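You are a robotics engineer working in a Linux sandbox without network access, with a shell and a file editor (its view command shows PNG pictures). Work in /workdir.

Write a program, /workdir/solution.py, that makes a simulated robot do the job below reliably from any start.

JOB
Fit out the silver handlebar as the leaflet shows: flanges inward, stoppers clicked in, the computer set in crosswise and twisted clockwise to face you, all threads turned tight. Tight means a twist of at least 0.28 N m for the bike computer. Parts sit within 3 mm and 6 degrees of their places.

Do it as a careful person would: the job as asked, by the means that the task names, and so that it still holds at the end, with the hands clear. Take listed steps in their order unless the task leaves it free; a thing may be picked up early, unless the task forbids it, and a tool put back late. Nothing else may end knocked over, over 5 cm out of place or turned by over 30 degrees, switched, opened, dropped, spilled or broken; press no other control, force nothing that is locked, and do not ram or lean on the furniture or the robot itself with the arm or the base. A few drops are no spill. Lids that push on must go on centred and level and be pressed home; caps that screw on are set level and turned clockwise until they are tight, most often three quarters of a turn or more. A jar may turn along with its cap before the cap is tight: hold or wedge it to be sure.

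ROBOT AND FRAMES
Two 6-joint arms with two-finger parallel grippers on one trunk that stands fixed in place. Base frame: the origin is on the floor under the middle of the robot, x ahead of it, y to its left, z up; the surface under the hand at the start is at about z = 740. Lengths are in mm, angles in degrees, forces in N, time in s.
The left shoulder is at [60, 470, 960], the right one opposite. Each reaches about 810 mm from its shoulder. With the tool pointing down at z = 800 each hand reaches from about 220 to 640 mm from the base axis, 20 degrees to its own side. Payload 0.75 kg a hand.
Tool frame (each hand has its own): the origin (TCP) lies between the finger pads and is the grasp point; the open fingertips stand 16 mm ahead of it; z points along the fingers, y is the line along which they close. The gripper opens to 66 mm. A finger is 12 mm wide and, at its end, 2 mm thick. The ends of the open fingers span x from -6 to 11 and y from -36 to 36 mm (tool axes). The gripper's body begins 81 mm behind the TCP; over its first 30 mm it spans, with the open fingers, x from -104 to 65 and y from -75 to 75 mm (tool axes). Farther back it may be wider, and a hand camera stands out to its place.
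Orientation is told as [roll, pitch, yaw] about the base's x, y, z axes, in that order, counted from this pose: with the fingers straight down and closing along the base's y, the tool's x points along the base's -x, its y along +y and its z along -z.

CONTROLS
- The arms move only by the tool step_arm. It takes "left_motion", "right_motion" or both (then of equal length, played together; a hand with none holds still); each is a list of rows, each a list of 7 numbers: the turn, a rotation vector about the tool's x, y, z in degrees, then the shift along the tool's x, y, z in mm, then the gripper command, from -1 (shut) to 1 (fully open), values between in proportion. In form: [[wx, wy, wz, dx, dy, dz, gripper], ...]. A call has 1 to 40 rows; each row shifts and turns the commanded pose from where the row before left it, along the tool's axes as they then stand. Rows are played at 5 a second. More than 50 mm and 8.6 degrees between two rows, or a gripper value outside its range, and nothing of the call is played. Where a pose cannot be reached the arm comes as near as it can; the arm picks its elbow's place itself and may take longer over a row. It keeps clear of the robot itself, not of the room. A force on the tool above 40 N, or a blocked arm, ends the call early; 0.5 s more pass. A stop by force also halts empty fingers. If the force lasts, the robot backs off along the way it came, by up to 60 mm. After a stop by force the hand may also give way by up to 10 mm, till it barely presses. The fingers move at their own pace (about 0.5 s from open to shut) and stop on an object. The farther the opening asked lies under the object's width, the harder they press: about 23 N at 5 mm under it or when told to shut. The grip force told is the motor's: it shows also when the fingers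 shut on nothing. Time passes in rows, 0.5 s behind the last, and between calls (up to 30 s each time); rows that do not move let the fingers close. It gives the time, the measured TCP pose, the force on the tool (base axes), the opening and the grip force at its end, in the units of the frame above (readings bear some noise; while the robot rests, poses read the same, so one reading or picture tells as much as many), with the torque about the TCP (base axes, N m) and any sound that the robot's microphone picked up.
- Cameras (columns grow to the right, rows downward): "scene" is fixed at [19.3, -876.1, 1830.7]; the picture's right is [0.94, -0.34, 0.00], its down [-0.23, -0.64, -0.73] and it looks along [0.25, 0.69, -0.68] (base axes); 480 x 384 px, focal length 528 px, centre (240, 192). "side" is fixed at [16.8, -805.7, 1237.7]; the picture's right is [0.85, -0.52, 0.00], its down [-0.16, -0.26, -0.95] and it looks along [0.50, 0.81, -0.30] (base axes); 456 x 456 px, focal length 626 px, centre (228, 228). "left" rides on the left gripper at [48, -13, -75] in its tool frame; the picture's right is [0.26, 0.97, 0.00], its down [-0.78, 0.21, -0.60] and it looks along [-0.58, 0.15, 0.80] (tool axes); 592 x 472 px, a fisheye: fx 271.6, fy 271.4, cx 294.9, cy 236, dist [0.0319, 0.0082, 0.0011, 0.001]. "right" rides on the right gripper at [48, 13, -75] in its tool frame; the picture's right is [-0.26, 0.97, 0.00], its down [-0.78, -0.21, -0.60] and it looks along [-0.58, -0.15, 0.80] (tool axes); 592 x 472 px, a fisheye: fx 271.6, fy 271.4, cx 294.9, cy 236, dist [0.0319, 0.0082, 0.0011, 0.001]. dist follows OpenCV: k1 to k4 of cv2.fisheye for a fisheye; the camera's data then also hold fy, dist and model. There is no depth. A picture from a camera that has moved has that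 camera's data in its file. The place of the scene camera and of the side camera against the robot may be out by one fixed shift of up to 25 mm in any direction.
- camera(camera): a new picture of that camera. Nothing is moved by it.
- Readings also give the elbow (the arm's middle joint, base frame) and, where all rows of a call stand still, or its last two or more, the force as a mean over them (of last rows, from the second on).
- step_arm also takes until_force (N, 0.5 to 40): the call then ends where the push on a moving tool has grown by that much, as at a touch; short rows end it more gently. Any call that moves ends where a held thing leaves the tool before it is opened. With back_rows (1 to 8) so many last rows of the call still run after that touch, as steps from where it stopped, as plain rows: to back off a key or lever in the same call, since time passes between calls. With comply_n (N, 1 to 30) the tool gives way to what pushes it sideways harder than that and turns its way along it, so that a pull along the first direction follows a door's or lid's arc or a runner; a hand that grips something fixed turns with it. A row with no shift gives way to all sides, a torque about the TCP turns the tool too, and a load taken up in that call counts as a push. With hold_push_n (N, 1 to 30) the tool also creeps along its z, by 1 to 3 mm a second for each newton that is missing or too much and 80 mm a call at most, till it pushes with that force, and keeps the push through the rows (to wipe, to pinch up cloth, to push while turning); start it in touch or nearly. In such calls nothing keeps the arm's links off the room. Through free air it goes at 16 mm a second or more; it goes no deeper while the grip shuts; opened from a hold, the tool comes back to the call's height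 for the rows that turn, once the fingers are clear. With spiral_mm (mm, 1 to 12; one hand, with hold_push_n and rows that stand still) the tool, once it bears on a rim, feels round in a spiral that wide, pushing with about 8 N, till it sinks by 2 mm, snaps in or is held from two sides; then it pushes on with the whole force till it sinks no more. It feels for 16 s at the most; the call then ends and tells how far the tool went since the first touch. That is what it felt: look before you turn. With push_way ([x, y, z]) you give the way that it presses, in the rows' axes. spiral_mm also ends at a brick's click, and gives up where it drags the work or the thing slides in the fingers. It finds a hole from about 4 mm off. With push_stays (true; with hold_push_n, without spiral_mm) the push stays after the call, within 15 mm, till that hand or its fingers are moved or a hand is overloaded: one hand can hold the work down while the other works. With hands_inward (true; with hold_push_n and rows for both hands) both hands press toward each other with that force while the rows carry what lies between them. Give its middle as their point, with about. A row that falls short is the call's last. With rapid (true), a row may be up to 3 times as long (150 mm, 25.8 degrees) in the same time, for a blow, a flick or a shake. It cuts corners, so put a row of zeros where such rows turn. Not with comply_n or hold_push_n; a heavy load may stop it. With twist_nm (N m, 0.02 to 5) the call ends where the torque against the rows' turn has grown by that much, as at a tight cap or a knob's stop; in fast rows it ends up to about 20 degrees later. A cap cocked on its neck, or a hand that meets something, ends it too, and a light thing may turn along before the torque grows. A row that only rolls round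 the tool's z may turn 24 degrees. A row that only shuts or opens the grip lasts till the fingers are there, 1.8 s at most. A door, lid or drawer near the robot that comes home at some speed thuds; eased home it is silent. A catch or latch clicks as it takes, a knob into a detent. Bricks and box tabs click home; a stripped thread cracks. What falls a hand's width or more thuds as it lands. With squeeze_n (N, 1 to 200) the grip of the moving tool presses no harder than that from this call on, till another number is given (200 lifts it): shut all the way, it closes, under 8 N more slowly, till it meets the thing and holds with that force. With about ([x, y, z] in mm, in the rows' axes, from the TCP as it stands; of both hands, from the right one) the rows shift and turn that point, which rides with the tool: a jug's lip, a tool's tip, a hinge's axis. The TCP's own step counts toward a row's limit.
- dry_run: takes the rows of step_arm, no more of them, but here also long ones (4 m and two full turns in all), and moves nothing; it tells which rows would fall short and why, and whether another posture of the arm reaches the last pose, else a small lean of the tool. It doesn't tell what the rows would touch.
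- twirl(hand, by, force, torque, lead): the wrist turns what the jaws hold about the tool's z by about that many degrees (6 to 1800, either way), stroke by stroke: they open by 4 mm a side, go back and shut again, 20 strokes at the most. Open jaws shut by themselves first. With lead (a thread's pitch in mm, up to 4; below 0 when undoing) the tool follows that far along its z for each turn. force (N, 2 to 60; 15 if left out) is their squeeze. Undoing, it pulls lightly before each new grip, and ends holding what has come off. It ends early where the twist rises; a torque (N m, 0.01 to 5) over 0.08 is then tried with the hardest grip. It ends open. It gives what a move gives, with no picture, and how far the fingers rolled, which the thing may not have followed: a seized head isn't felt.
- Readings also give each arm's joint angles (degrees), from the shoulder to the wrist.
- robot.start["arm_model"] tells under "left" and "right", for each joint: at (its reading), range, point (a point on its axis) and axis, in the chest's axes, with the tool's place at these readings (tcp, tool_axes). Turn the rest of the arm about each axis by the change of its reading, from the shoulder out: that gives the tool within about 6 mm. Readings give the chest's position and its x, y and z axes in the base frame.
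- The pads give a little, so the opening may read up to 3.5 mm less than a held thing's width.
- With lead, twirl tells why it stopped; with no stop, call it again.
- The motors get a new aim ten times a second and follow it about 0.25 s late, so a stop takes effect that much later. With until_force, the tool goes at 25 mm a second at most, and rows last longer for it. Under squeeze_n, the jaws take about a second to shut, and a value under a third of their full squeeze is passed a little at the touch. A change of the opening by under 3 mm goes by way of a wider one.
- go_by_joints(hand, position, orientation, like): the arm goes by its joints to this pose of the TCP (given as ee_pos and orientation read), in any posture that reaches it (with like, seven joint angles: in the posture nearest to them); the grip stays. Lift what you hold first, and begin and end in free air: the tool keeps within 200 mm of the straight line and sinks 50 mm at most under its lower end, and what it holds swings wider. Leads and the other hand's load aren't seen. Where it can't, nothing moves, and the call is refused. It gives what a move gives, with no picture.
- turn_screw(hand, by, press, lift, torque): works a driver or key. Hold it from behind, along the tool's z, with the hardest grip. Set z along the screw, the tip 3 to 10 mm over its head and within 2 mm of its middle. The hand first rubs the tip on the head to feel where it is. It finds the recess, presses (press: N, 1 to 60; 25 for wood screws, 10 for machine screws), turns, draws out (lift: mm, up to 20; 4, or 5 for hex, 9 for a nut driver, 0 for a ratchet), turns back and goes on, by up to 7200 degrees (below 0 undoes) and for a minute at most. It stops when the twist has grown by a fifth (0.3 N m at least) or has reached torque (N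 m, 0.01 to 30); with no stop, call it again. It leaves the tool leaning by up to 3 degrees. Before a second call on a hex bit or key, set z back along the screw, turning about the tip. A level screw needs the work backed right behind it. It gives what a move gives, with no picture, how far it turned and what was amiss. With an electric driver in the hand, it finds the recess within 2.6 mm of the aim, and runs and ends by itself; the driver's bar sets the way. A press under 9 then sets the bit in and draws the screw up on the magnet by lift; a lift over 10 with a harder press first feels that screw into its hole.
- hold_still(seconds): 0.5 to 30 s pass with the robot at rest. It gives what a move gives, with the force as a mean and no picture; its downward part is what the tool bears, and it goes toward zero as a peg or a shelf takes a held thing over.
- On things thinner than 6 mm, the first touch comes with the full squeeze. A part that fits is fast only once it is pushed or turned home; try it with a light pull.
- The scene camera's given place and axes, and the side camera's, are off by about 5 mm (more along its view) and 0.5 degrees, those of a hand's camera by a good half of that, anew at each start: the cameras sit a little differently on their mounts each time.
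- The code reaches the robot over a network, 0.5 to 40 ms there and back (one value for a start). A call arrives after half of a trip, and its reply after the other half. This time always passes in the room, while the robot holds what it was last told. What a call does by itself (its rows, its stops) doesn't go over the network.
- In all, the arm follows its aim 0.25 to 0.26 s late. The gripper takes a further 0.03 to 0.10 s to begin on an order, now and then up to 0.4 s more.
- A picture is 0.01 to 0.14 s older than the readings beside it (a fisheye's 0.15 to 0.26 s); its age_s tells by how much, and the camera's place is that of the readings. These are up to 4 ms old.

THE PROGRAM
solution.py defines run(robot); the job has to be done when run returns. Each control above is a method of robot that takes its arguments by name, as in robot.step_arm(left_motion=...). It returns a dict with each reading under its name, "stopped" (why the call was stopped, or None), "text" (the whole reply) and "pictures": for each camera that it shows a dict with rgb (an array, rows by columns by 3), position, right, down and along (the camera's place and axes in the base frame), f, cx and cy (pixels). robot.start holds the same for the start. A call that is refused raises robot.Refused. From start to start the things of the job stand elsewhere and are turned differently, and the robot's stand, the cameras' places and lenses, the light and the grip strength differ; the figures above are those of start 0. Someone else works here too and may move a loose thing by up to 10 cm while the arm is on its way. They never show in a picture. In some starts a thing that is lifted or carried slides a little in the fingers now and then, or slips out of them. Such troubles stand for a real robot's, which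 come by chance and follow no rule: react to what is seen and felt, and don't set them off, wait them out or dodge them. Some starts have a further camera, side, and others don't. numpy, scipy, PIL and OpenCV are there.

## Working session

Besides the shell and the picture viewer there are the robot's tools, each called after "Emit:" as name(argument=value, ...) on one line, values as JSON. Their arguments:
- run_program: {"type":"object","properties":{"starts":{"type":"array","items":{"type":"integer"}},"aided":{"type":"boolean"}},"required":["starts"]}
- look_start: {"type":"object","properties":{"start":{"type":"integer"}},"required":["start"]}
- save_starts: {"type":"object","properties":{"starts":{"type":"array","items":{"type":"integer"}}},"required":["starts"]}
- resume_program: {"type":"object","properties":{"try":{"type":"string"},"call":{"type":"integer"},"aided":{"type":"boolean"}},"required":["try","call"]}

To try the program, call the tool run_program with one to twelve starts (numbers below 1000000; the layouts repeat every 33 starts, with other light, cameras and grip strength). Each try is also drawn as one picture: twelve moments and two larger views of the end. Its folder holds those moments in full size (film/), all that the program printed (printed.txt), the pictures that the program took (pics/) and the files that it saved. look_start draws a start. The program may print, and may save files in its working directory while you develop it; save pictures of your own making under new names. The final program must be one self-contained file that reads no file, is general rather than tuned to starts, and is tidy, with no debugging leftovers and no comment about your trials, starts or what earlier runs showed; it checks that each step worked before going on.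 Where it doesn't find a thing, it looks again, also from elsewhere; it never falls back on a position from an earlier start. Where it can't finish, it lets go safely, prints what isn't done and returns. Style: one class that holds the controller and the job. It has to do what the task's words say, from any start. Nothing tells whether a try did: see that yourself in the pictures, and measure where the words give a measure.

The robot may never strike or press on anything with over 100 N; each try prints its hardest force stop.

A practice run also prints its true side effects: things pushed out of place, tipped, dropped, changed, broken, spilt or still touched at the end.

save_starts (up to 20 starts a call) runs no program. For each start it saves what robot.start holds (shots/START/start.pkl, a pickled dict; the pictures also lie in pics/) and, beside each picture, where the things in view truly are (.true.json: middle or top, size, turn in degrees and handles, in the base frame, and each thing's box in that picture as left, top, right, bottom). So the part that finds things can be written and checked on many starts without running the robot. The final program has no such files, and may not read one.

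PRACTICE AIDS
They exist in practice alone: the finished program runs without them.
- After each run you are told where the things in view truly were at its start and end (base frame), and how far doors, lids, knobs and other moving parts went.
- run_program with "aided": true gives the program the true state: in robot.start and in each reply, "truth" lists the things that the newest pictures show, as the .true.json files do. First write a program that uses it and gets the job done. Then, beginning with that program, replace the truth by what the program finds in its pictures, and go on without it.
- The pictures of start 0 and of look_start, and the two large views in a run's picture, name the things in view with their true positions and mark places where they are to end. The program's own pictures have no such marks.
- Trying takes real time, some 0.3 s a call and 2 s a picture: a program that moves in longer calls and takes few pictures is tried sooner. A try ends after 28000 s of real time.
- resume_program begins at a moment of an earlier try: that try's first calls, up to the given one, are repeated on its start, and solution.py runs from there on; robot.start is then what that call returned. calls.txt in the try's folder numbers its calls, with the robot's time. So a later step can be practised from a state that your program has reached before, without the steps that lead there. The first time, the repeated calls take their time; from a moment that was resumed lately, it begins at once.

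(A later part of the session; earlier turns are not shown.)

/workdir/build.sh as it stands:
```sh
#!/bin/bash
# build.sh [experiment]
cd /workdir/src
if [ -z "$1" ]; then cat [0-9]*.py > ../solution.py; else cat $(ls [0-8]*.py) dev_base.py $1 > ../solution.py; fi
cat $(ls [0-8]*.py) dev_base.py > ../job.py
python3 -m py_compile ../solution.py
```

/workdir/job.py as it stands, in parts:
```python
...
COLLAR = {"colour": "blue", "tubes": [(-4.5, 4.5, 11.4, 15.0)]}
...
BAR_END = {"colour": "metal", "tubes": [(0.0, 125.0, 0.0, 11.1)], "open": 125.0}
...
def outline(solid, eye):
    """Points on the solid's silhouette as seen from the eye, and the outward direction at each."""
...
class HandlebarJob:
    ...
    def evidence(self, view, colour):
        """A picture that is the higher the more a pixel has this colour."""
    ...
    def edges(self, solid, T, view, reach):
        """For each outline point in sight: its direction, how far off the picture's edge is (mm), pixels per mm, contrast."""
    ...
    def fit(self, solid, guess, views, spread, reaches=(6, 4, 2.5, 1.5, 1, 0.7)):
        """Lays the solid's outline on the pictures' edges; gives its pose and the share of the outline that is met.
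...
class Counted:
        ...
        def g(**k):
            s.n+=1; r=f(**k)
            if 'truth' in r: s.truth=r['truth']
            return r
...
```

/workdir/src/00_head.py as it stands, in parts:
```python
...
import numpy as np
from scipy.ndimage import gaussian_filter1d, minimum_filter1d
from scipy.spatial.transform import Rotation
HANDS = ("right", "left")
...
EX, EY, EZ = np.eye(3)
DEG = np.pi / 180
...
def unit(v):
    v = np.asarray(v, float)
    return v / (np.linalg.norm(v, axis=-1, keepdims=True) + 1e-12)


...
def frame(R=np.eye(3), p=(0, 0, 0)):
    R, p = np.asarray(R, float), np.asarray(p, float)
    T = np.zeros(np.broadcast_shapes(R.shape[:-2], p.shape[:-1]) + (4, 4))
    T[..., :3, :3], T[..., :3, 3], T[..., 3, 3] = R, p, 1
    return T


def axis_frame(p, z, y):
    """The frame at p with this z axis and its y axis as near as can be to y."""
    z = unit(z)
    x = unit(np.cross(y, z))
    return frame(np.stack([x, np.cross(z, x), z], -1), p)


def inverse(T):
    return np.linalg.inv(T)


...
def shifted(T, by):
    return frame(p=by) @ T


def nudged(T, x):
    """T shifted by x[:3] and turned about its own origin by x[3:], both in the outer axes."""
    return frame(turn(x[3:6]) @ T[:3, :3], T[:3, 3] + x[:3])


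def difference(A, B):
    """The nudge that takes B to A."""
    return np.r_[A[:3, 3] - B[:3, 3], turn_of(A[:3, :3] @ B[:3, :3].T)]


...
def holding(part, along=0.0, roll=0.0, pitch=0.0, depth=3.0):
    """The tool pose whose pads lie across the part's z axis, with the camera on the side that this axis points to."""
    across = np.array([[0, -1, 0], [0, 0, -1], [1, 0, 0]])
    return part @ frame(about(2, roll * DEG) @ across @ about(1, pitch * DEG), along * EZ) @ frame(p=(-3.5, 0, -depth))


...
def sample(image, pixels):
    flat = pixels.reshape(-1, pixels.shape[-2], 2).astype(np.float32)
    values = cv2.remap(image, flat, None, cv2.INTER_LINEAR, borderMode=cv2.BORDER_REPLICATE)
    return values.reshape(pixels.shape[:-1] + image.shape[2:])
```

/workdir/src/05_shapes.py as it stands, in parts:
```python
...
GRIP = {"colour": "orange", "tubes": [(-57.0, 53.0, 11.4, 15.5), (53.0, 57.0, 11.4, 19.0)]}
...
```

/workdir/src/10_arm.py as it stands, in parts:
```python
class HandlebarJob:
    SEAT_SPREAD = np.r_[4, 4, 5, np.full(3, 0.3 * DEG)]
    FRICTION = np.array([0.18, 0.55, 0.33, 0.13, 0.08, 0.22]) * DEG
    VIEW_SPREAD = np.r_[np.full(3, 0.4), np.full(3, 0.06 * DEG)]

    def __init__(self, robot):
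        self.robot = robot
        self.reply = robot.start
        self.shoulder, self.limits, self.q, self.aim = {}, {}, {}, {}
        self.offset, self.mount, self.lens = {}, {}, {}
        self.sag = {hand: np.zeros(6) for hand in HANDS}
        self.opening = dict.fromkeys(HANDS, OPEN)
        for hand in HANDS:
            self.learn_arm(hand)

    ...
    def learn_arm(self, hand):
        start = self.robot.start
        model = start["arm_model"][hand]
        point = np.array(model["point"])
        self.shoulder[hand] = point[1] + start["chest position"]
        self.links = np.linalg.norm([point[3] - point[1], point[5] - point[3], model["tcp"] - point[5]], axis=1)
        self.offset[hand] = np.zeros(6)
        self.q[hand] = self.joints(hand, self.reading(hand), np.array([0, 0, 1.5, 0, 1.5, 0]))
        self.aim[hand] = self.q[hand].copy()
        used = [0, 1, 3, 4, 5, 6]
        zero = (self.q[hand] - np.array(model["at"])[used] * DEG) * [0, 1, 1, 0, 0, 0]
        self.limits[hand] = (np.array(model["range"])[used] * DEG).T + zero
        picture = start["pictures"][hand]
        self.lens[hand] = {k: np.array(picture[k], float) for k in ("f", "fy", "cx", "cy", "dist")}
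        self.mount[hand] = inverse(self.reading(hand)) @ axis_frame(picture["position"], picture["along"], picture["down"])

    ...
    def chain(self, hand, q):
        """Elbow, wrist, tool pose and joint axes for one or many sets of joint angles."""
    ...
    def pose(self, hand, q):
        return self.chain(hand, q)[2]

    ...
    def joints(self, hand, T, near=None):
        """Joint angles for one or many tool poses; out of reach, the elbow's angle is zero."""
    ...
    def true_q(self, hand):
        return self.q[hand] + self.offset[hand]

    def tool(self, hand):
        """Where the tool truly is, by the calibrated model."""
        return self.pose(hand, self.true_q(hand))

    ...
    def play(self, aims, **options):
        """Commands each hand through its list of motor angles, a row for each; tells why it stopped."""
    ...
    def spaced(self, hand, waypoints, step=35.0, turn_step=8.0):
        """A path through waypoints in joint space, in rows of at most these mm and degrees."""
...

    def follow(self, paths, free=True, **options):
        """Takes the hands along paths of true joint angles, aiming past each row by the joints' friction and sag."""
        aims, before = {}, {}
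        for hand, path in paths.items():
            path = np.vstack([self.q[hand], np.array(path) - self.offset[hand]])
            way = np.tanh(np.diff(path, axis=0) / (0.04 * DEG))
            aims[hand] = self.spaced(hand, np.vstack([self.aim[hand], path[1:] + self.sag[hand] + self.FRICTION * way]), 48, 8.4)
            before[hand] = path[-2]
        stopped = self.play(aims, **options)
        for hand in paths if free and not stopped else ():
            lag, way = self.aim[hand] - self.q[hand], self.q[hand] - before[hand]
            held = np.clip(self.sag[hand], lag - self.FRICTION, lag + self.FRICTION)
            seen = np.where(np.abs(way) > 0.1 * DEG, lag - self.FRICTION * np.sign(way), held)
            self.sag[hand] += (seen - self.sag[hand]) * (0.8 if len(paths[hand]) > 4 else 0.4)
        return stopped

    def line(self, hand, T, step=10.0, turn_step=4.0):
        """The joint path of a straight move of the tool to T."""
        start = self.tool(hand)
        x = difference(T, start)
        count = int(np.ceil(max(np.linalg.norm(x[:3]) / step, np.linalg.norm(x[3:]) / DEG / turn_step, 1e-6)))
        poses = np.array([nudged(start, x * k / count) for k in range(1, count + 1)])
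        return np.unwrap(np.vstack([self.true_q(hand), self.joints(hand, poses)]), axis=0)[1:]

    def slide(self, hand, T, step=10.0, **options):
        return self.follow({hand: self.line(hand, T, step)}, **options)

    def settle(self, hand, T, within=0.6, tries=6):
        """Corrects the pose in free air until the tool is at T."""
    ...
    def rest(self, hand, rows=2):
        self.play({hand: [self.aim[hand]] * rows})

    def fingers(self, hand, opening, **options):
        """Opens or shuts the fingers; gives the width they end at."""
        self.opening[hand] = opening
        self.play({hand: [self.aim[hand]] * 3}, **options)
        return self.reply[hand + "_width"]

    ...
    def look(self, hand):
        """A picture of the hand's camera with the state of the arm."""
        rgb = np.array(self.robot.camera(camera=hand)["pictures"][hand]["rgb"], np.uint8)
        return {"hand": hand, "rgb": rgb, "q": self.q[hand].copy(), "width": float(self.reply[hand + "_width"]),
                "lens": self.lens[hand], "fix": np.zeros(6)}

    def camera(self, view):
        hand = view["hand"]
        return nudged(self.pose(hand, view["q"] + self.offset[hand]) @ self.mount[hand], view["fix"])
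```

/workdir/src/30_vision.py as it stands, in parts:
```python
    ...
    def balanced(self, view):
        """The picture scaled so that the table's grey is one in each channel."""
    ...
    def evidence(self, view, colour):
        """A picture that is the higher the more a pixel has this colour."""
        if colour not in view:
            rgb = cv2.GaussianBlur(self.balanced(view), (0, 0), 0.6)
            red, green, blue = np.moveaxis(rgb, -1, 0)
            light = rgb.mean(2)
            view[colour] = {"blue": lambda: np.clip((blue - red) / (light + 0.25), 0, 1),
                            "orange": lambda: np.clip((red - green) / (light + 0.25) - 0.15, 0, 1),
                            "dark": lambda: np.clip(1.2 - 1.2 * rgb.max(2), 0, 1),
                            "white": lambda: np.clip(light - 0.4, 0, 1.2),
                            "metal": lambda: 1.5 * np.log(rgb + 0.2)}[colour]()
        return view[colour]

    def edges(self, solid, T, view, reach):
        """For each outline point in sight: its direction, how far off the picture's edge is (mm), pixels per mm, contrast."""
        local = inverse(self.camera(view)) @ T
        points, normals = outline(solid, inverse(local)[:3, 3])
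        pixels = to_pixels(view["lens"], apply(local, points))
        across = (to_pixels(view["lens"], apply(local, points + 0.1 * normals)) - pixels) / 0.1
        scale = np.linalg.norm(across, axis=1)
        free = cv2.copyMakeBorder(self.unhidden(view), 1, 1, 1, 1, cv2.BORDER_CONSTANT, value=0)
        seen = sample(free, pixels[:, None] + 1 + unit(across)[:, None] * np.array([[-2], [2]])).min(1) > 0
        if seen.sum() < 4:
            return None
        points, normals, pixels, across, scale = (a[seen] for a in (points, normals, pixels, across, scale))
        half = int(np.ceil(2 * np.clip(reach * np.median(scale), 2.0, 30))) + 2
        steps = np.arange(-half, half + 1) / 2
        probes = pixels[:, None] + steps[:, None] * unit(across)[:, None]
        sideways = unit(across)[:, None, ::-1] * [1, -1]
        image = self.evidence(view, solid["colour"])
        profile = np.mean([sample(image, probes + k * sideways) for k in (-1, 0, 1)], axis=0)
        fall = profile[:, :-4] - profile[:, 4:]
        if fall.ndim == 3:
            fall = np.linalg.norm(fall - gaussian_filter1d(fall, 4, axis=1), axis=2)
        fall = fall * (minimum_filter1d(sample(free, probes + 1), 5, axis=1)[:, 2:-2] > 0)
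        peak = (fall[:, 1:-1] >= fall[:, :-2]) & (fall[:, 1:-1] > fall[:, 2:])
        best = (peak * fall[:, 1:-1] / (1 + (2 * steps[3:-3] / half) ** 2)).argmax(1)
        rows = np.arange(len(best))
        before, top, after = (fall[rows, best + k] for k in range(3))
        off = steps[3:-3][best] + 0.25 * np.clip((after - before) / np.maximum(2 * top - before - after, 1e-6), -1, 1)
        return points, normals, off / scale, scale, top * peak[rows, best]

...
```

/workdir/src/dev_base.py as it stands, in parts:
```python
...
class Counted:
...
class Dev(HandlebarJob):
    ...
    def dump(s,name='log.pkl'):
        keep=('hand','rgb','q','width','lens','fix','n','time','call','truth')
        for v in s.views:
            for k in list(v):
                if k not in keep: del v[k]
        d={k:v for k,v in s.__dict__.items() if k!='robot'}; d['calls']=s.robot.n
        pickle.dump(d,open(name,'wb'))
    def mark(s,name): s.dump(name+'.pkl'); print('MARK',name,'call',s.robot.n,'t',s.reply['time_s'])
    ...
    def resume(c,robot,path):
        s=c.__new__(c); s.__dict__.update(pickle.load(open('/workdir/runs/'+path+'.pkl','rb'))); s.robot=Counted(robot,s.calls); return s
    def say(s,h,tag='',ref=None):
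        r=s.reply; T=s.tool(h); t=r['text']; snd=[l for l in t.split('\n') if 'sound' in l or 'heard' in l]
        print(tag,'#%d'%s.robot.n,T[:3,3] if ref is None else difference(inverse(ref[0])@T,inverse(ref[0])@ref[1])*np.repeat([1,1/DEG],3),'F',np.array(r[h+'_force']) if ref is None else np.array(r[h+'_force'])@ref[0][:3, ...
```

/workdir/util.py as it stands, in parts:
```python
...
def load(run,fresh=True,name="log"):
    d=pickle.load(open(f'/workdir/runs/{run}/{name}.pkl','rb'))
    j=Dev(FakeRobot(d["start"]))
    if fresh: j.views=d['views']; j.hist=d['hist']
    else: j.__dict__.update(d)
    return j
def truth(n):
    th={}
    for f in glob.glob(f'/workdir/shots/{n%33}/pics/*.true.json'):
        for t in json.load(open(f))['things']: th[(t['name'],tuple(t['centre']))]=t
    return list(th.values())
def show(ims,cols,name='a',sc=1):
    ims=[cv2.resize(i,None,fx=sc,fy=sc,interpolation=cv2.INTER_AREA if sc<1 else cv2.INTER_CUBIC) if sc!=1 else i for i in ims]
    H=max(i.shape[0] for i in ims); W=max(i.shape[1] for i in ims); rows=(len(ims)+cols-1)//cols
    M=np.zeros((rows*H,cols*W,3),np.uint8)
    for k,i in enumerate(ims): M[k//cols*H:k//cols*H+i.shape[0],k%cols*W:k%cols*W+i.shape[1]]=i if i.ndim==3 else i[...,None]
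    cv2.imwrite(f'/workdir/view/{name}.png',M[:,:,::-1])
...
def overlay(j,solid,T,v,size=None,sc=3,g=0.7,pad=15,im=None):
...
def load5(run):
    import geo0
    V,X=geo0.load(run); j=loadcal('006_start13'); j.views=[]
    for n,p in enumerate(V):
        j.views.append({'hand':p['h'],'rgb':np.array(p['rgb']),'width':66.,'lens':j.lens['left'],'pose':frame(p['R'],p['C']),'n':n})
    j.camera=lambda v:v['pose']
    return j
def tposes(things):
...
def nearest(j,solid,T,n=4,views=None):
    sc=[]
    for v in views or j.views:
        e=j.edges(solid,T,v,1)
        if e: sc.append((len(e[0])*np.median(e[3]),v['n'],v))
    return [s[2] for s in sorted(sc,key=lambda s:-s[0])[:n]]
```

```bash
cd /workdir; python3 - <<'E'
s=open('src/10_arm.py').read()
a=s.index('    def follow'); b=s.index('    def line')
s=s[:a]+'''    def sag(self, hand, q):
        """By how much the motors' aim has to lie past q to bear the arm's weight."""
        elbow, wrist, T, axes = self.chain(hand, q)
        pivots = np.stack([0 * elbow + self.shoulder[hand]] * 2 + [elbow] + [wrist] * 3, -2)
        weights = (elbow, wrist, wrist + T[..., :3, :3] @ [-10, 0, 100])
        return sum(give * np.cross(axes, at[..., None, :] - pivots)[..., 2] for give, at in zip(self.WEIGHT_GIVE, weights))

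    def anchor(self, hand):
        """After a call that has moved the motors' aim by itself, takes that aim to lie where the arm is."""
        self.aim[hand] = self.q[hand] + self.sag(hand, self.q[hand])
        self.anchored[hand] = 0

    def follow(self, paths, free=True, **options):
        """Takes the hands along paths of true joint angles, aiming past each row by the joints' sag and friction."""
        aims, before = {}, {}
        for hand, path in paths.items():
            path = np.vstack([self.q[hand], np.array(path) - self.offset[hand]])
            way = np.tanh(np.diff(path, axis=0) / (0.06 * DEG))
            aims[hand] = self.spaced(hand, np.vstack([self.aim[hand], path[1:] + self.sag(hand, path[1:]) + self.FRICTION * way]), 48, 8.4)
            before[hand] = path[max(len(path) - 4, 0)]
        stopped = self.play(aims, **options)
        for hand in paths if free and not stopped else ():
            q = self.q[hand]
            lag, way = self.aim[hand] - q - self.sag(hand, q), q - before[hand]
            due = np.where(np.abs(way) > 0.2 * DEG, self.FRICTION * np.sign(way), np.clip(lag, -self.FRICTION, self.FRICTION))
            self.anchored[hand] += 1
            self.aim[hand] = self.aim[hand] + (due - lag) / min(self.anchored[hand], 4)
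        return stopped

'''+s[b:]
s=s.replace("        self.sag = {hand: np.zeros(6) for hand in HANDS}\n","")
s=s.replace("self.shoulder, self.limits, self.q, self.aim = {}, {}, {}, {}","self.shoulder, self.limits, self.q, self.aim, self.anchored = {}, {}, {}, {}, {}")
s=s.replace("        self.aim[hand] = self.q[hand].copy()\n        used","        self.anchor(hand)\n        used")
s=s.replace("                    self.aim[hand] = self.q[hand].copy()","                    self.anchor(hand)")
s=s.replace("[0.18, 0.55, 0.33, 0.13, 0.08, 0.22]) * DEG","[0.2, 0.55, 0.37, 0.09, 0.07, 0.25]) * DEG\n    WEIGHT_GIVE = np.array([[0, 1.6, 0, 0, 0, 0], [0, 0.55, 2.0, 0, 0, 0], [0, 1.4, 0, 9.0, 4.7, 60]]) * DEG / 1000")
open('src/10_arm.py','w').write(s)
s=open('src/dev_base.py').read()
s=s.replace("s.robot=Counted(robot,s.calls); return s","s.robot=Counted(robot,s.calls)\n        if 'sag' in s.__dict__:\n            del s.sag; s.anchored={}\n            for h in HANDS: s.anchor(h)\n        return s")
open('src/dev_base.py','w').write(s)
E
cat > src/e3.py <<'E'
def go(j,T):
    j.follow({h:j.spaced(h,[j.true_q(h),j.joints(h,T[h],j.true_q(h))],30,7) for h in T})
def run(robot):
    j=Dev.resume(robot,'008_start13/pre')
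    try: body(j)
    finally: j.dump()
def body(j):
    h='right'; B,I=j.B,j.I; at=lambda s,x=0,y=0: B@frame(p=[x,y,s])@inverse(I); ref=(B,at(0))
    rng=np.random.default_rng(0)
    for k in range(4):
        j.slide(h,at(-50,*rng.normal(size=2)*15)); out=[]
        for s in (-25,-20,-16,-13,-10):
            j.slide(h,at(s),3); d=difference(inverse(B)@j.tool(h),inverse(B)@at(s)); out.append(d[:3])
        print(*out)
    j.mark('near'); j.look(h)
    j.slide(h,at(-10,2,-1.5),3); j.say(h,'off',ref)
    for k in range(2):
        j.play({h:[j.aim[h]]*3},hold_push_n=6,spiral_mm=4,push_way=list(I[:3,2])); j.say(h,'spiral',ref); print(j.reply['text'].split('\n')[-1]); j.look(h); j.anchor(h)
        if (inverse(B)@j.tool(h)@I)[2,3]>2: break
    for s in (20,60,100,120,135):
        st=j.slide(h,at(s),5,free=False,until_force=10); j.say(h,'s=%d'%s,ref); j.look(h)
        if st: break
E
./build.sh e3.py
```

```text
(no output)
```

Emit:
resume_program(try="008_start13", call=76, aided=true)

```text
start 13: the program ran to its end; ended at 131 s after 30 calls; force stops 0; side effects: hb outer right is still touched; picture: runs/009_start13/film.png
truly, at the start (base frame, mm): lock collar middle [271.0, 202.0, 772.0], turned -174.0 degrees; lock collar middle [295.0, 15.0, 772.0], turned 7.0 degrees; flanged grip middle [283.0, 108.0, 772.0], turned 3.0 degrees; lock collar middle [345.0, -232.0, 772.0], turned 175.0 degrees; lock collar middle [334.0, -419.0, 772.0], turned -4.0 degrees; flanged grip middle [340.0, -326.0, 772.0], turned -8.0 degrees; bar end stopper middle [428.0, 297.0, 753.0], turned 151.0 degrees; bar end stopper middle [275.0, -159.0, 753.0], turned -27.0 degrees; bike computer middle [446.0, -284.0, 750.0], turned 22.0 degrees;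 left grip rest middle [288.0, 71.0, 756.0], turned -83.0 degrees; right grip rest middle [337.0, -363.0, 756.0], turned -94.0 degrees
truly, at the end (base frame, mm): lock collar middle [271.0, 202.0, 772.0], turned -174.0 degrees; lock collar middle [295.0, 15.0, 772.0], turned 7.0 degrees; flanged grip middle [283.0, 108.0, 772.0], turned 3.0 degrees; lock collar middle [345.0, -232.0, 772.0], turned -4.0 degrees; lock collar middle [469.0, -422.0, 865.0], turned -50.0 degrees; flanged grip middle [339.0, -326.0, 772.0], turned 177.0 degrees; bar end stopper middle [428.0, 297.0, 753.0], turned 151.0 degrees; bar end stopper middle [275.0, -159.0, 753.0], turned -27.0 degrees; bike computer middle [446.0, -284.0, 750.0], turned 22.0 degrees; right grip rest middle [337.0, -363.0, 756.0], turned -94.0 degrees; cassette lockring middle [298.0, 572.0, 765.0], turned -90.0 degrees; finned pad middle [400.0, -661.0, 771.0], turned -90.0 degrees; sprocket spacer middle [450.0, 556.0, 767.0], turned -90.0 degrees; pad board middle [400.0, -685.0, 752.0], turned -90.0 degrees; eleven tooth sprocket middle [298.0, 657.0, 766.0], turned -90.0 degrees; finned pad middle [400.0, -713.0, 771.0], turned -90.0 degrees
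[0.13 1.17 0.39] [ 0.78 -0.13  0.63] [0.   0.37 0.82] [0.13 0.57 0.01] [ 0.75  0.67 -0.85]
[0.2  0.67 0.09] [-0.3  -0.13 -0.05] [0.84 0.08 1.13] [-0.25  1.07  1.26] [-0.85  0.78  1.43]
[-0.17 -2.01 -0.58] [ 1.18  0.18 -1.32] [-1.11  0.96 -0.15] [-0.79  1.26 -0.08] [-0.63  1.16 -0.49]
[0.92 1.07 0.21] [ 0.16  1.47 -0.41] [-0.78  1.56  1.11] [-0.36  1.26  0.17] [0.06 1.37 0.33]
MARK near call 100 t 114.0
off #102 [ 2.69 -1.31 -9.74 -0.11 -0.04  0.03] F [-1.14 -0.   -0.28] w 26.3
spiral #103 [ 1.24 -4.94 51.36  0.36 -0.45 -0.1 ] F [ 1.25  0.6  -3.35] w 26.3
chest axes: [[1.0, 0.0, -0.0001], [0.0, 1.0, 0.0], [0.0001, 0.0, 1.0]]
  STOPPED 105 stopped in row 6 (right hand): the force on the tool changed by as much as was asked; the commanded pose now lies on the row's line, as far along as t
s=20 #105 [ 0.88 -4.97 49.5  -0.35  0.94  0.15] F [-0.39 -3.8   0.14] w 26.3
```

```bash
cd /workdir; cat > t7.py <<'E'
from util import *
j=load('009_start13',False)
print([k[0]['text'].split('\n')[-1] for k in j.hist[-3:]]); print(j.hist[-2][0]['text'][-900:]); print(j.hist[-2][0].keys())
V=j.views[20:]; ims=[]
for v in V[:3]+V[8:]:
    im=overlay(j,BAR_END,j.B,v,520,pad=30); ims.append(im)
for v in V[7:]:
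    T=j.pose('right',v['q']+j.offset['right']); F,sh=j.fit(COLLAR,T@j.I,[v],[2,2,2,5,5,.1]); ims.append(overlay(j,COLLAR,F,v,520,pad=25))
    print([(t['centre'],t['tilt']) for t in v['truth'] if t['name']=='lock collar' and t['centre'][1]<-400], (T@j.I)[:3,3],F[:3,3],sh, j.fit(BAR_END,j.B,[v],[3,3,3,.3,.3,.1],(3,2,1.5,1,.7))[0][:3,3])
print(j.B[:3,3])
show([ims[k] for k in (0,1,2,4,5,7,9,10)],4,'a',.8)
E
python3 t7.py
```

```text
['chest axes: [[1.0, 0.0, 0.0], [0.0, 1.0, 0.0], [0.0, 0.0, 1.0]]', 'chest axes: [[1.0, 0.0, -0.0001], [0.0, 1.0, 0.0], [0.0001, 0.0, 1.0]]', "stopped in row 6 (right hand): the force on the tool changed by as much as was asked; the commanded pose now lies on the row's line, as far along as the tool got"]
time_s: 129.0
left_ee_pos: [301.7, 476.2, 1000.6]
left_orientation: [2.6, -1.0, -1.6]
left_force: [0.1, -0.7, -0.3]
left_mean force: [0.22, -0.17, -0.12]
left_wrist_torque: [-0.01, 0.03, 0.0]
left_width: 66.0
left_finger_force: 0.1
left_joint angles: [0.6, -21.7, 0.0, 123.4, -2.7, 77.3, -0.4]
left_elbow: [6.3, 470.9, 1260.7]
right_ee_pos: [468.6, -425.2, 863.9]
right_orientation: [0.6, -3.8, -95.2]
right_force: [-1.6, -3.2, 0.6]
right_mean force: [-0.58, -4.01, -0.64]
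right_wrist_torque: [-0.01, -0.01, 0.06]
right_width: 26.3
right_finger_force: 32.0
right_joint angles: [8.1, 19.8, 0.0, 102.2, -4.5, 58.4, 105.6]
right_elbow: [218.1, -449.4, 1223.0]
right joints allow a turn about the tool's z of: [70.0, -280.0]
the right tool went since the first touch: [8.3, 58.4, -3.5]
chest position: [0.1, -0.1, 960.0]
chest axes: [[1.0, 0.0, -0.0001], [0.0, 1.0, 0.0], [0.0001, 0.0, 1.0]]
dict_keys(['stopped', 'text', 'time_s', 'left_ee_pos', 'left_orientation', 'left_force', 'left_mean force', 'left_wrist_torque', 'left_width', 'left_finger_force', 'left_joint angles', 'left_elbow', 'right_ee_pos', 'right_orientation', 'right_force', 'right_mean force', 'right_wrist_torque', 'right_width', 'right_finger_force', 'right_joint angles', 'right_elbow', "right joints allow a turn about the tool's z of", 'the right tool went since the first touch', 'chest position', 'chest axes'])
[([330.0, -425.0, 940.0], 89)] [ 328.06 -429.65  933.93] [ 328.   -430.05  933.26] 0.7592593 [ 463.97 -475.18  861.2 ]
[([464.0, -488.0, 868.0], 86)] [ 461.11 -492.71  861.58] [ 461.08 -492.99  861.12] 0.8 [ 462.53 -475.31  861.77]
[([464.0, -480.0, 871.0], 89)] [ 461.45 -484.93  863.08] [ 461.27 -486.02  863.81] 0.6785714 [ 462.67 -475.15  862.21]
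[([469.0, -420.0, 865.0], 88)] [ 466.71 -424.14  856.74] [ 466.61 -425.36  857.81] 0.48453188 [ 462.41 -475.23  862.36]
[([469.0, -422.0, 865.0], 89)] [ 466.8  -425.99  856.74] [ 466.7  -427.26  857.74] 0.48363978 [ 462.46 -475.74  862.36]
[ 462.51 -475.33  861.71]
```

View /workdir/view/a.png

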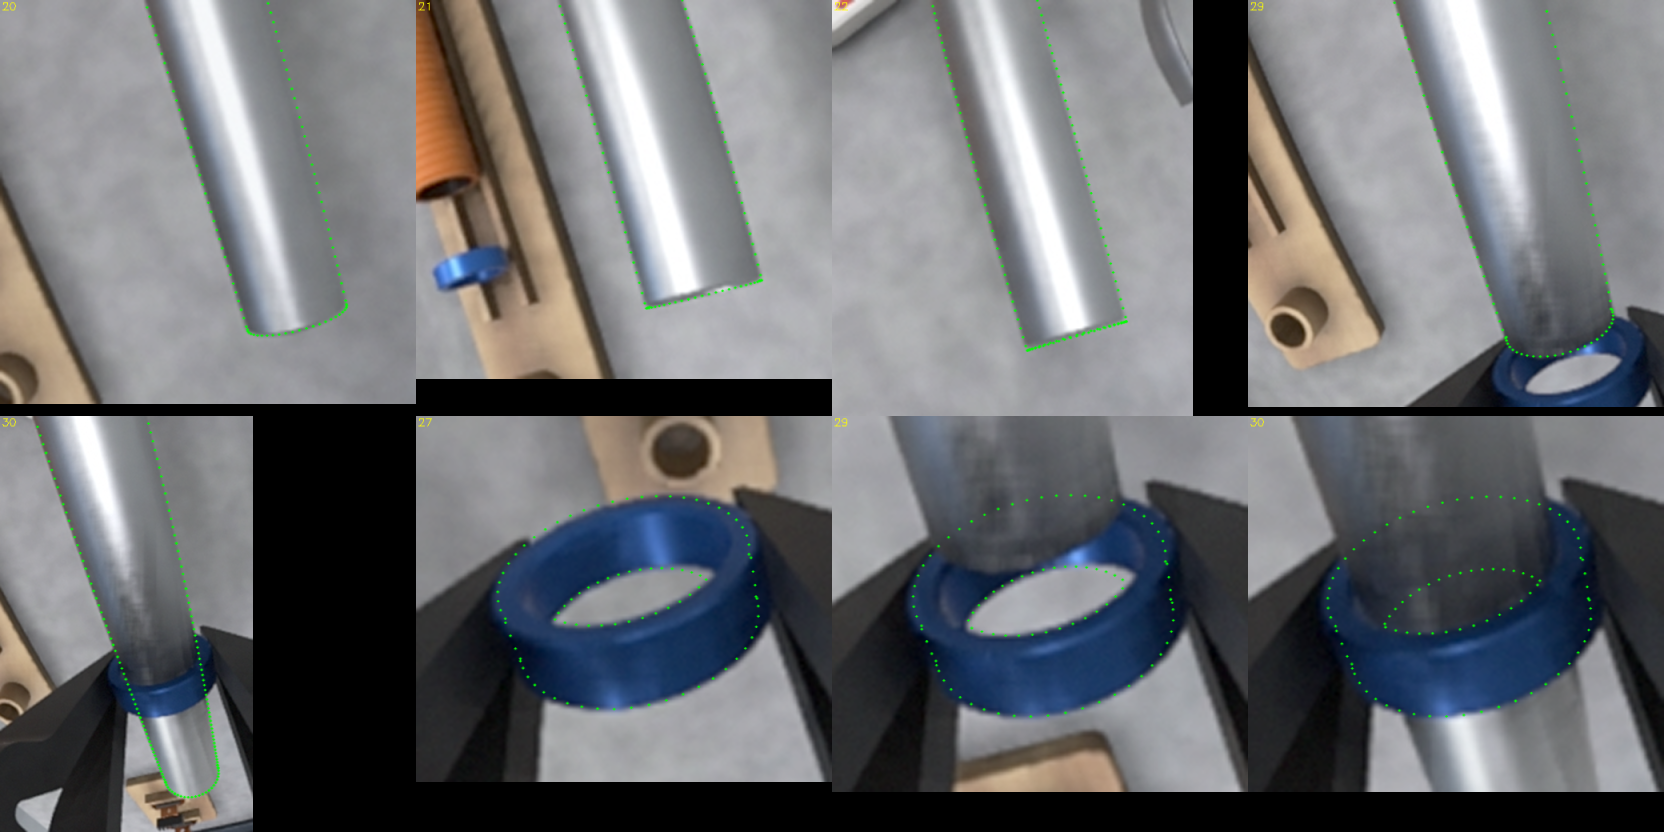

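```bash
cd /workdir; cat >> util.py <<'E'
def shapefit(make,p,groups,its=5,spread=(5,5,5,10,10,.1),prior=1.):
    # groups: list of [j,T,views]; joint Gauss-Newton over shape and poses
    p=np.array(p,float); p0=p.copy()
    for it in range(its):
        S=make(p); n=len(p); H=np.zeros((n+6*len(groups),)*2); g=np.zeros(len(H)); H[:n,:n]=np.eye(n)/prior**2; g[:n]=(p0-p)/prior**2; rs=[]
        for gi,G in enumerate(groups):
            j,T,V=G; T,sh=j.fit(S,T,V,spread,(2.5,1.5,1,.7,.7)); G[1]=T
            idx=np.r_[:n,n+6*gi:n+6*gi+6]; H[idx[n:],idx[n:]]+=(np.array(spread)*np.repeat([1,DEG],3))**-2.
            for v in V:
                e=j.edges(S,T,v,1)
                if not e: continue
                P,N,off,sc,con=e; eye=(inverse(T)@j.camera(v))[:3,3]; Js=[]
                for k in range(n):
                    P2,N2=outline(make(p+.1*np.eye(n)[k]),eye); d=np.linalg.norm(P[:,None]-P2[None],axis=2); b=d.argmin(1)
                    Js.append(((P2[b]-P)*N).sum(1)/.1*(d.min(1)<.3))
                J=np.c_[np.array(Js).T,N,np.cross(P,N)]; noise=.4/sc+.05; w=np.clip(con/.15,0,1)**2/(1+(off/1.5/noise)**2)**2/(4*noise**2)
                H[np.ix_(idx,idx)]+=J.T@(J*w[:,None]); g[idx]+=J.T@(w*off); rs+=list(np.abs(off*sc)[con>.1])
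        x=np.linalg.solve(H,g); p=p+x[:n]
        for gi,G in enumerate(groups): G[1]=G[1]@nudged(np.eye(4),x[n+6*gi:n+6*gi+6])
    print(p,'+-',np.sqrt(np.diag(np.linalg.inv(H)))[:n],'median px',np.median(rs))
    return p
E
cat > t7.py <<'E'
from util import *
j=load('009_start13',False); V=j.views; h='right'
mk=lambda p:{"colour":"blue","tubes":[(-p[0],p[0],p[1]+p[3],p[2]-p[4]),(-p[0]+p[3],p[0]-p[3],p[1],p[2]-p[4]-.01),(-p[0]+p[4],p[0]-p[4],p[1]+p[3]+.01,p[2])]}
C=axis_frame([331.46,-422.66,768],[.06,1,0],EZ); tl=lambda v:j.pose(h,v['q']+j.offset[h])
groups=[[j,C,V[23:26]+nearest(j,COLLAR,C,4,V[:20])],[j,tl(V[27])@j.I,[V[27]]]]
for n in (1,7):
    k=load5(f'005_start{n}')
    for name,s,T in tposes(truth(n)):
        if name=='collar': W=nearest(k,s,T,8); groups.append([k,k.fit(s,T,W,[5,5,5,10,10,.1])[0],W])
p=shapefit(mk,[4.5,11.4,15,.6,.6],groups,6)
print(groups[0][1][:3,3],(inverse(tl(V[27]))@groups[1][1])[:3,3])
S=mk(p); ims=[overlay(j,S,groups[0][1],v,500) for v in V[23:26]]+[overlay(j,S,groups[1][1],V[27],500)]
ims+=[overlay(j,S,groups[0][1],V[25],500,im=(255*j.evidence(V[25],'blue'))[...,None].repeat(3,2).astype(np.uint8)),overlay(j,S,groups[1][1],V[27],500,im=(255*j.evidence(V[27],'blue'))[...,None].repeat(3,2).astype(np.uint8))]
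show(ims,3,'a')
E
python3 t7.py
```

```text
[ 4.22 11.96 14.09  0.48  0.42] +- [0.02 0.08 0.03 0.08 0.04] median px 0.3390442579984665
[ 331.8  -420.38  771.92] [ 8.3   0.84 -5.39]
```

View /workdir/view/a.png

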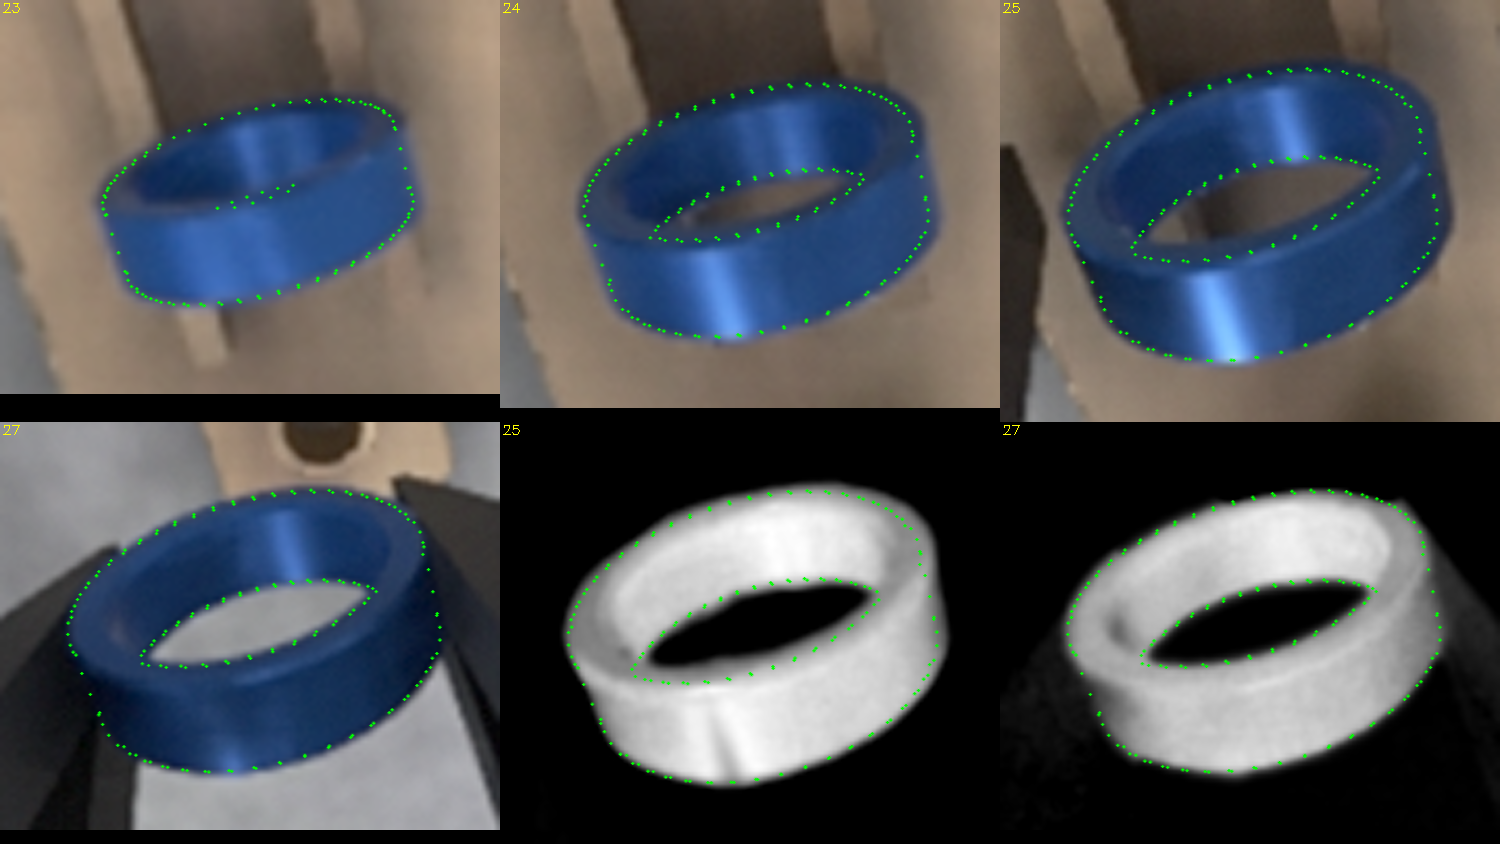

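```bash
cd /workdir; python3 - <<'E'
s=open('src/30_vision.py').read()
a=s.index("        half = int(np.ceil(2 * np.clip"); b=s.index("    def fit")
s=s[:a]+'''        half = int(np.ceil(2 * np.clip(reach * np.median(scale), 1.5, 30)))
        steps = np.arange(-half - 6, half + 7) / 2
        probes = pixels[:, None] + steps[:, None] * unit(across)[:, None]
        sideways = unit(across)[:, None, ::-1] * [1, -1]
        fall, change = (np.mean([sample(self.evidence(view, colour), probes + k * sideways) for k in (-1, 0, 1)], axis=0)
                        for colour in (solid["colour"], "plain"))
        fall, change = fall[:, :-4] - fall[:, 4:], change[:, :-4] - change[:, 4:]
        if fall.ndim == 3:
            fall = np.linalg.norm(fall - gaussian_filter1d(fall, 4, axis=1), axis=2)
        fall = fall * (minimum_filter1d(sample(free, probes + 1), 5, axis=1)[:, 2:-2] > 0)
        fall = (fall * (fall >= maximum_filter1d(fall, 3, axis=1)))[:, 4:-4]
        rows, best = np.arange(len(fall)), (fall / (1 + (2 * steps[6:-6] / half) ** 2)).argmax(1)
        # The colour score finds the edge; the plain colours, which blur evenly, place it.
        near = change[rows[:, None], best[:, None] + np.arange(1, 8)]
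        near = (near * unit(near[:, 2:5].sum(1))[:, None]).sum(2)
        peak = near[:, 1:-1].argmax(1)
        before, top, after = (near[rows, peak + k] for k in range(3))
        between = np.clip((after - before) / np.maximum(2 * top - before - after, 1e-6), -1, 1) / 2
        return points, normals, (steps[6:-6][best] + (peak - 2 + between) / 2) / scale, scale, fall[rows, best]

'''+s[b:]
s=s.replace('''                            "metal": lambda''','''                            "plain": lambda: rgb,
                            "metal": lambda''')
s=s.replace('''            rgb = cv2.GaussianBlur(self.balanced(view), (0, 0), 0.6)
''','''            rgb = view["plain"] if "plain" in view else cv2.GaussianBlur(self.balanced(view), (0, 0), 0.6)
''')
open('src/30_vision.py','w').write(s)
E
sed -i 's/gaussian_filter1d, minimum_filter1d/gaussian_filter1d, maximum_filter1d, minimum_filter1d/' src/00_head.py; ./build.sh e3.py; python3 t7.py
```

```text
[ 4.32 10.99 14.77  1.25  0.31] +- [0.02 0.09 0.02 0.12 0.02] median px 0.23721574492485833
[ 331.96 -420.3   771.84] [ 7.26  0.59 -3.53]
```

View /workdir/view/a.png

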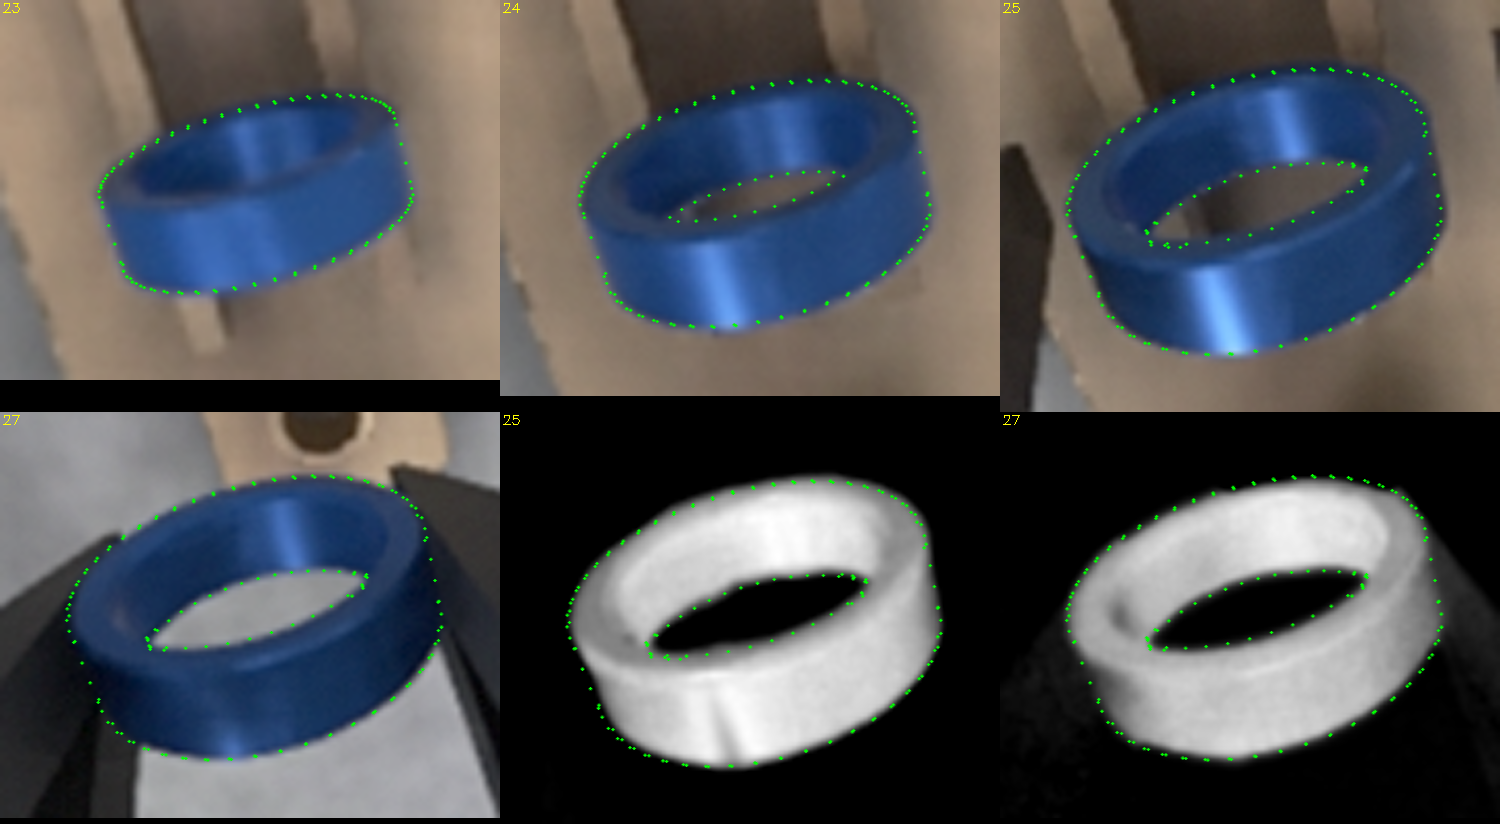

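```bash
cd /workdir; cat > t7.py <<'E'
from util import *
mk=lambda p:{"colour":"blue","tubes":[(-p[0],p[0],p[1]+p[3],p[2]-p[4]),(-p[0]+p[3],p[0]-p[3],p[1],p[2]-p[4]-.01),(-p[0]+p[4],p[0]-p[4],p[1]+p[3]+.01,p[2])]}
ev=Dev.evidence
for gam in (1,1.6,2.2):
    def e2(s,v,c):
        if c!='plain': return ev(s,v,c)
        if 'lin' not in v: v['lin']=cv2.GaussianBlur(s.balanced(v)**gam,(0,0),.6)
        return v['lin']
    Dev.evidence=e2
    j=load('009_start13',False); V=j.views; h='right'
    C=axis_frame([331.46,-422.66,768],[.06,1,0],EZ); tl=lambda v:j.pose(h,v['q']+j.offset[h])
    groups=[[j,C,V[23:26]+nearest(j,COLLAR,C,4,V[:20])],[j,tl(V[27])@j.I,[V[27]]]]
    print(gam); p=shapefit(mk,[4.5,11.4,15,.6,.6],groups,6); print(groups[0][1][:3,3],(inverse(tl(V[27]))@groups[1][1])[:3,3])
    for n in (1,7):
        k=load5(f'005_start{n}'); groups=[]; gg=[]
        for name,s,T in tposes(truth(n)):
            W=nearest(k,s,T,8)
            if name=='collar': groups.append([k,k.fit(s,T,W,[5,5,5,10,10,.1])[0],W])
            if name=='grip': gg.append([k,k.fit(s,T,W,[5,5,5,10,10,.1])[0],W])
        p=shapefit(mk,[4.5,11.4,15,.6,.6],groups,6)
        shapefit(lambda p:{"colour":"orange","tubes":[(-p[0],p[1],11.4,p[2]),(p[1],p[0],11.4,p[3])]},[57,54,15.5,19],gg,5)
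    shapefit(lambda p:{"colour":"metal","tubes":[(0,125,0,p[0])],"open":125},[11.1],[[j,j.B,V[20:23]]])
E
python3 t7.py
```

```text
1
[ 4.3  11.56 14.89  0.43  0.2 ] +- [0.07 0.19 0.06 0.17 0.09] median px 0.25
[ 332.02 -420.34  771.61] [ 6.36  0.49 -2.04]
[ 4.29 11.03 14.73  1.16  0.4 ] +- [0.03 0.14 0.04 0.19 0.06] median px 0.23440144001408186
[56.45 53.41 14.93 18.46] +- [0.05 0.15 0.03 0.07] median px 0.2742616498283755
[ 4.35 10.92 14.79  1.46  0.29] +- [0.03 0.14 0.04 0.19 0.06] median px 0.22088368485805424
[56.82 53.48 14.98 18.49] +- [0.05 0.18 0.03 0.08] median px 0.25
[11.12] +- [0.04] median px 0.0925487941794024
1.6
[ 4.24 11.34 14.99  0.39  0.17] +- [0.07 0.19 0.06 0.18 0.09] median px 0.25
[ 332.04 -420.34  771.56] [ 6.19  0.43 -1.77]
[ 4.28 10.75 14.88  1.36  0.37] +- [0.03 0.15 0.04 0.2  0.06] median px 0.25
[56.38 53.55 14.81 18.64] +- [0.05 0.15 0.03 0.07] median px 0.2970553269185391
[ 4.27 10.81 14.95  1.25  0.29] +- [0.03 0.15 0.03 0.19 0.03] median px 0.25
[56.84 53.86 14.71 18.65] +- [0.05 0.18 0.03 0.08] median px 0.2525892923669485
[11.14] +- [0.04] median px 0.10020127218008595
2.2
[ 4.33 11.24 15.06  0.56  0.2 ] +- [0.04 0.17 0.04 0.16 0.03] median px 0.25
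[ 332.03 -420.39  771.43] [ 6.2   0.42 -1.8 ]
[ 4.23 10.64 14.99  1.26  0.33] +- [0.03 0.15 0.04 0.22 0.06] median px 0.25
[56.4  53.58 14.55 18.75] +- [0.05 0.15 0.03 0.08] median px 0.27600729032244686
[ 4.17 10.74 15.08  1.    0.26] +- [0.03 0.14 0.03 0.17 0.03] median px 0.25
[56.84 54.14 14.48 18.81] +- [0.05 0.19 0.03 0.08] median px 0.25
[11.17] +- [0.04] median px 0.10511387156746695
```

```bash
cd /workdir; python3 - <<'E'
s=open('src/05_shapes.py').read()
import re
s=re.sub(r'COLLAR = .*','COLLAR = {"colour": "blue", "tubes": [(-4.35, 4.35, 11.8, 14.65), (-4.0, 4.0, 11.4, 14.95)]}',s)
s=re.sub(r'GRIP = .*','GRIP = {"colour": "orange", "tubes": [(-56.8, 53.6, 11.4, 15.0), (53.6, 56.8, 11.4, 18.7)]}',s)
s=re.sub(r'STOPPER = .*','STOPPER = {"colour": "dark", "tubes": [(-4.0, 4.0, 0.0, 15.0), (4.0, 23.0, 0.0, 8.5)]}',s)
s=re.sub(r'MOUNT = .*','MOUNT = {"colour": "blue", "tubes": [(-5.5, 0.0, 13.5, 16.5), (-4.5, -1.0, 12.5, 17.7)]}',s)
open('src/05_shapes.py','w').write(s)
E
cat > src/ex_lib.py <<'E'
def go(j,T):
    j.follow({h:j.spaced(h,[j.true_q(h),j.joints(h,T[h],j.true_q(h))],30,7) for h in T})
def level(T,flip=1): return axis_frame(T[:3,3],flip*T[:3,2],EZ)
def tr(j,name,near):
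    t=min((t for t in j.views[-1]['truth'] if t['name']==name),key=lambda t:np.linalg.norm(np.array(t['centre'])-near)); return (t['centre'],t['yaw'],t['tilt'])
def snap(j,h): j.rest(h,1); return j.look(h)
def pick(j,h,solid,C,along=0,name=''):
    V=[]; go(j,{h:shifted(holding(C,along),[0,0,170])})
    for up,ro in ((70,-25),(70,10),(30,0)):
        go(j,{h:shifted(holding(C,along,ro),[0,0,up])}); V.append(snap(j,h))
        C,sh=j.fit(solid,C,V,[5,5,5,5,5,.1]); C=level(C)
    print(name,C[:3,3],C[:3,2],sh,tr(j,name,C[:3,3]))
    G=holding(C,along); j.opening[h]=46
    j.slide(h,shifted(G,[0,0,18])); j.slide(h,G,5); j.settle(h,G,1,3); j.say(h,'at',(C,G))
    j.fingers(h,0); j.say(h,'shut',(C,G)); I=inverse(j.tool(h))@C
    j.slide(h,shifted(G,[0,0,40])); go(j,{h:shifted(G,[0,0,170])}); v=snap(j,h)
    F,sh=j.fit(solid,j.tool(h)@I,[v],[2,2,2,5,5,.1]); F=inverse(j.tool(h))@F; print('inhand',I[:3,3],I[:3,2],'->',F[:3,3],F[:3,2],sh)
    return F
def thread(j,h,B,I,front,to,name):
    at=lambda s: B@frame(p=[0,0,s])@inverse(I); ref=(B,at(0))
    go(j,{h:shifted(at(-front-18),[0,0,70])}); j.slide(h,at(-front-18)); j.slide(h,at(-front-6),3); j.say(h,'pre',ref); j.look(h)
    j.slide(h,at(-front+12),3,free=False); j.say(h,'try',ref); j.look(h)
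    s=(inverse(B)@j.tool(h)@I)[2,3]
    if s<-front+4:
        j.slide(h,at(-front-4),3,free=False)
        j.play({h:[j.aim[h]]*3},hold_push_n=6,spiral_mm=4,push_way=list(I[:3,2])); j.say(h,'spiral',ref); j.look(h); j.anchor(h)
    home(j,h,B,I,to,name)
def home(j,h,B,I,to,name):
    ref=(B,B@inverse(I)); T0=j.tool(h); s0=(inverse(B)@T0@I)[2,3]
    for s in list(np.arange(to+8,s0+3,-25)[::-1])+[to+20]:
        st=j.slide(h,shifted(T0,(s-s0)*B[:3,2]),5,free=False); j.say(h,'s=%d'%s,ref)
        if st: break
    j.look(h); print(tr(j,name,j.tool(h)[:3,3]))
    j.slide(h,shifted(j.tool(h),-.5*B[:3,2]),free=False); j.fingers(h,42); j.say(h,'open',ref)
    j.slide(h,shifted(j.tool(h),[0,0,70])); snap(j,h); print(tr(j,name,j.tool(h)[:3,3]))
E
cat > src/e3.py <<'E'
exec(open('/workdir/src/ex_lib.py').read())
def run(robot):
    j=Dev.resume(robot,'009_start13/log')
    try: body(j)
    finally: j.dump()
def body(j):
    h='right'; B=j.B; I=inverse(j.tool(h))@j.fit(COLLAR,j.tool(h)@j.I,[j.views[-1]],[4,4,4,5,5,.1])[0]; I=axis_frame([6.2,.4,-1.8],j.I[:3,2],j.I[:3,1])
    home(j,h,B,I,128,'lock collar'); j.mark('c1')
    I=pick(j,h,GRIP,axis_frame([338,-327,772],[.07,1,0],EZ),25,'flanged grip'); j.I=I; j.mark('g')
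    thread(j,h,B,I,57,67,'flanged grip'); j.mark('g1')
    I=pick(j,h,COLLAR,axis_frame([343,-233,772],[.07,1,0],EZ),0,'lock collar'); j.I=I; j.mark('c')
    thread(j,h,B,I,4.5,5,'lock collar'); j.mark('c2')
E
./build.sh e3.py; tail -2 runs/009_start13/calls.txt
```

```text
105 130.9 s step_arm
106 130.9 s camera
```

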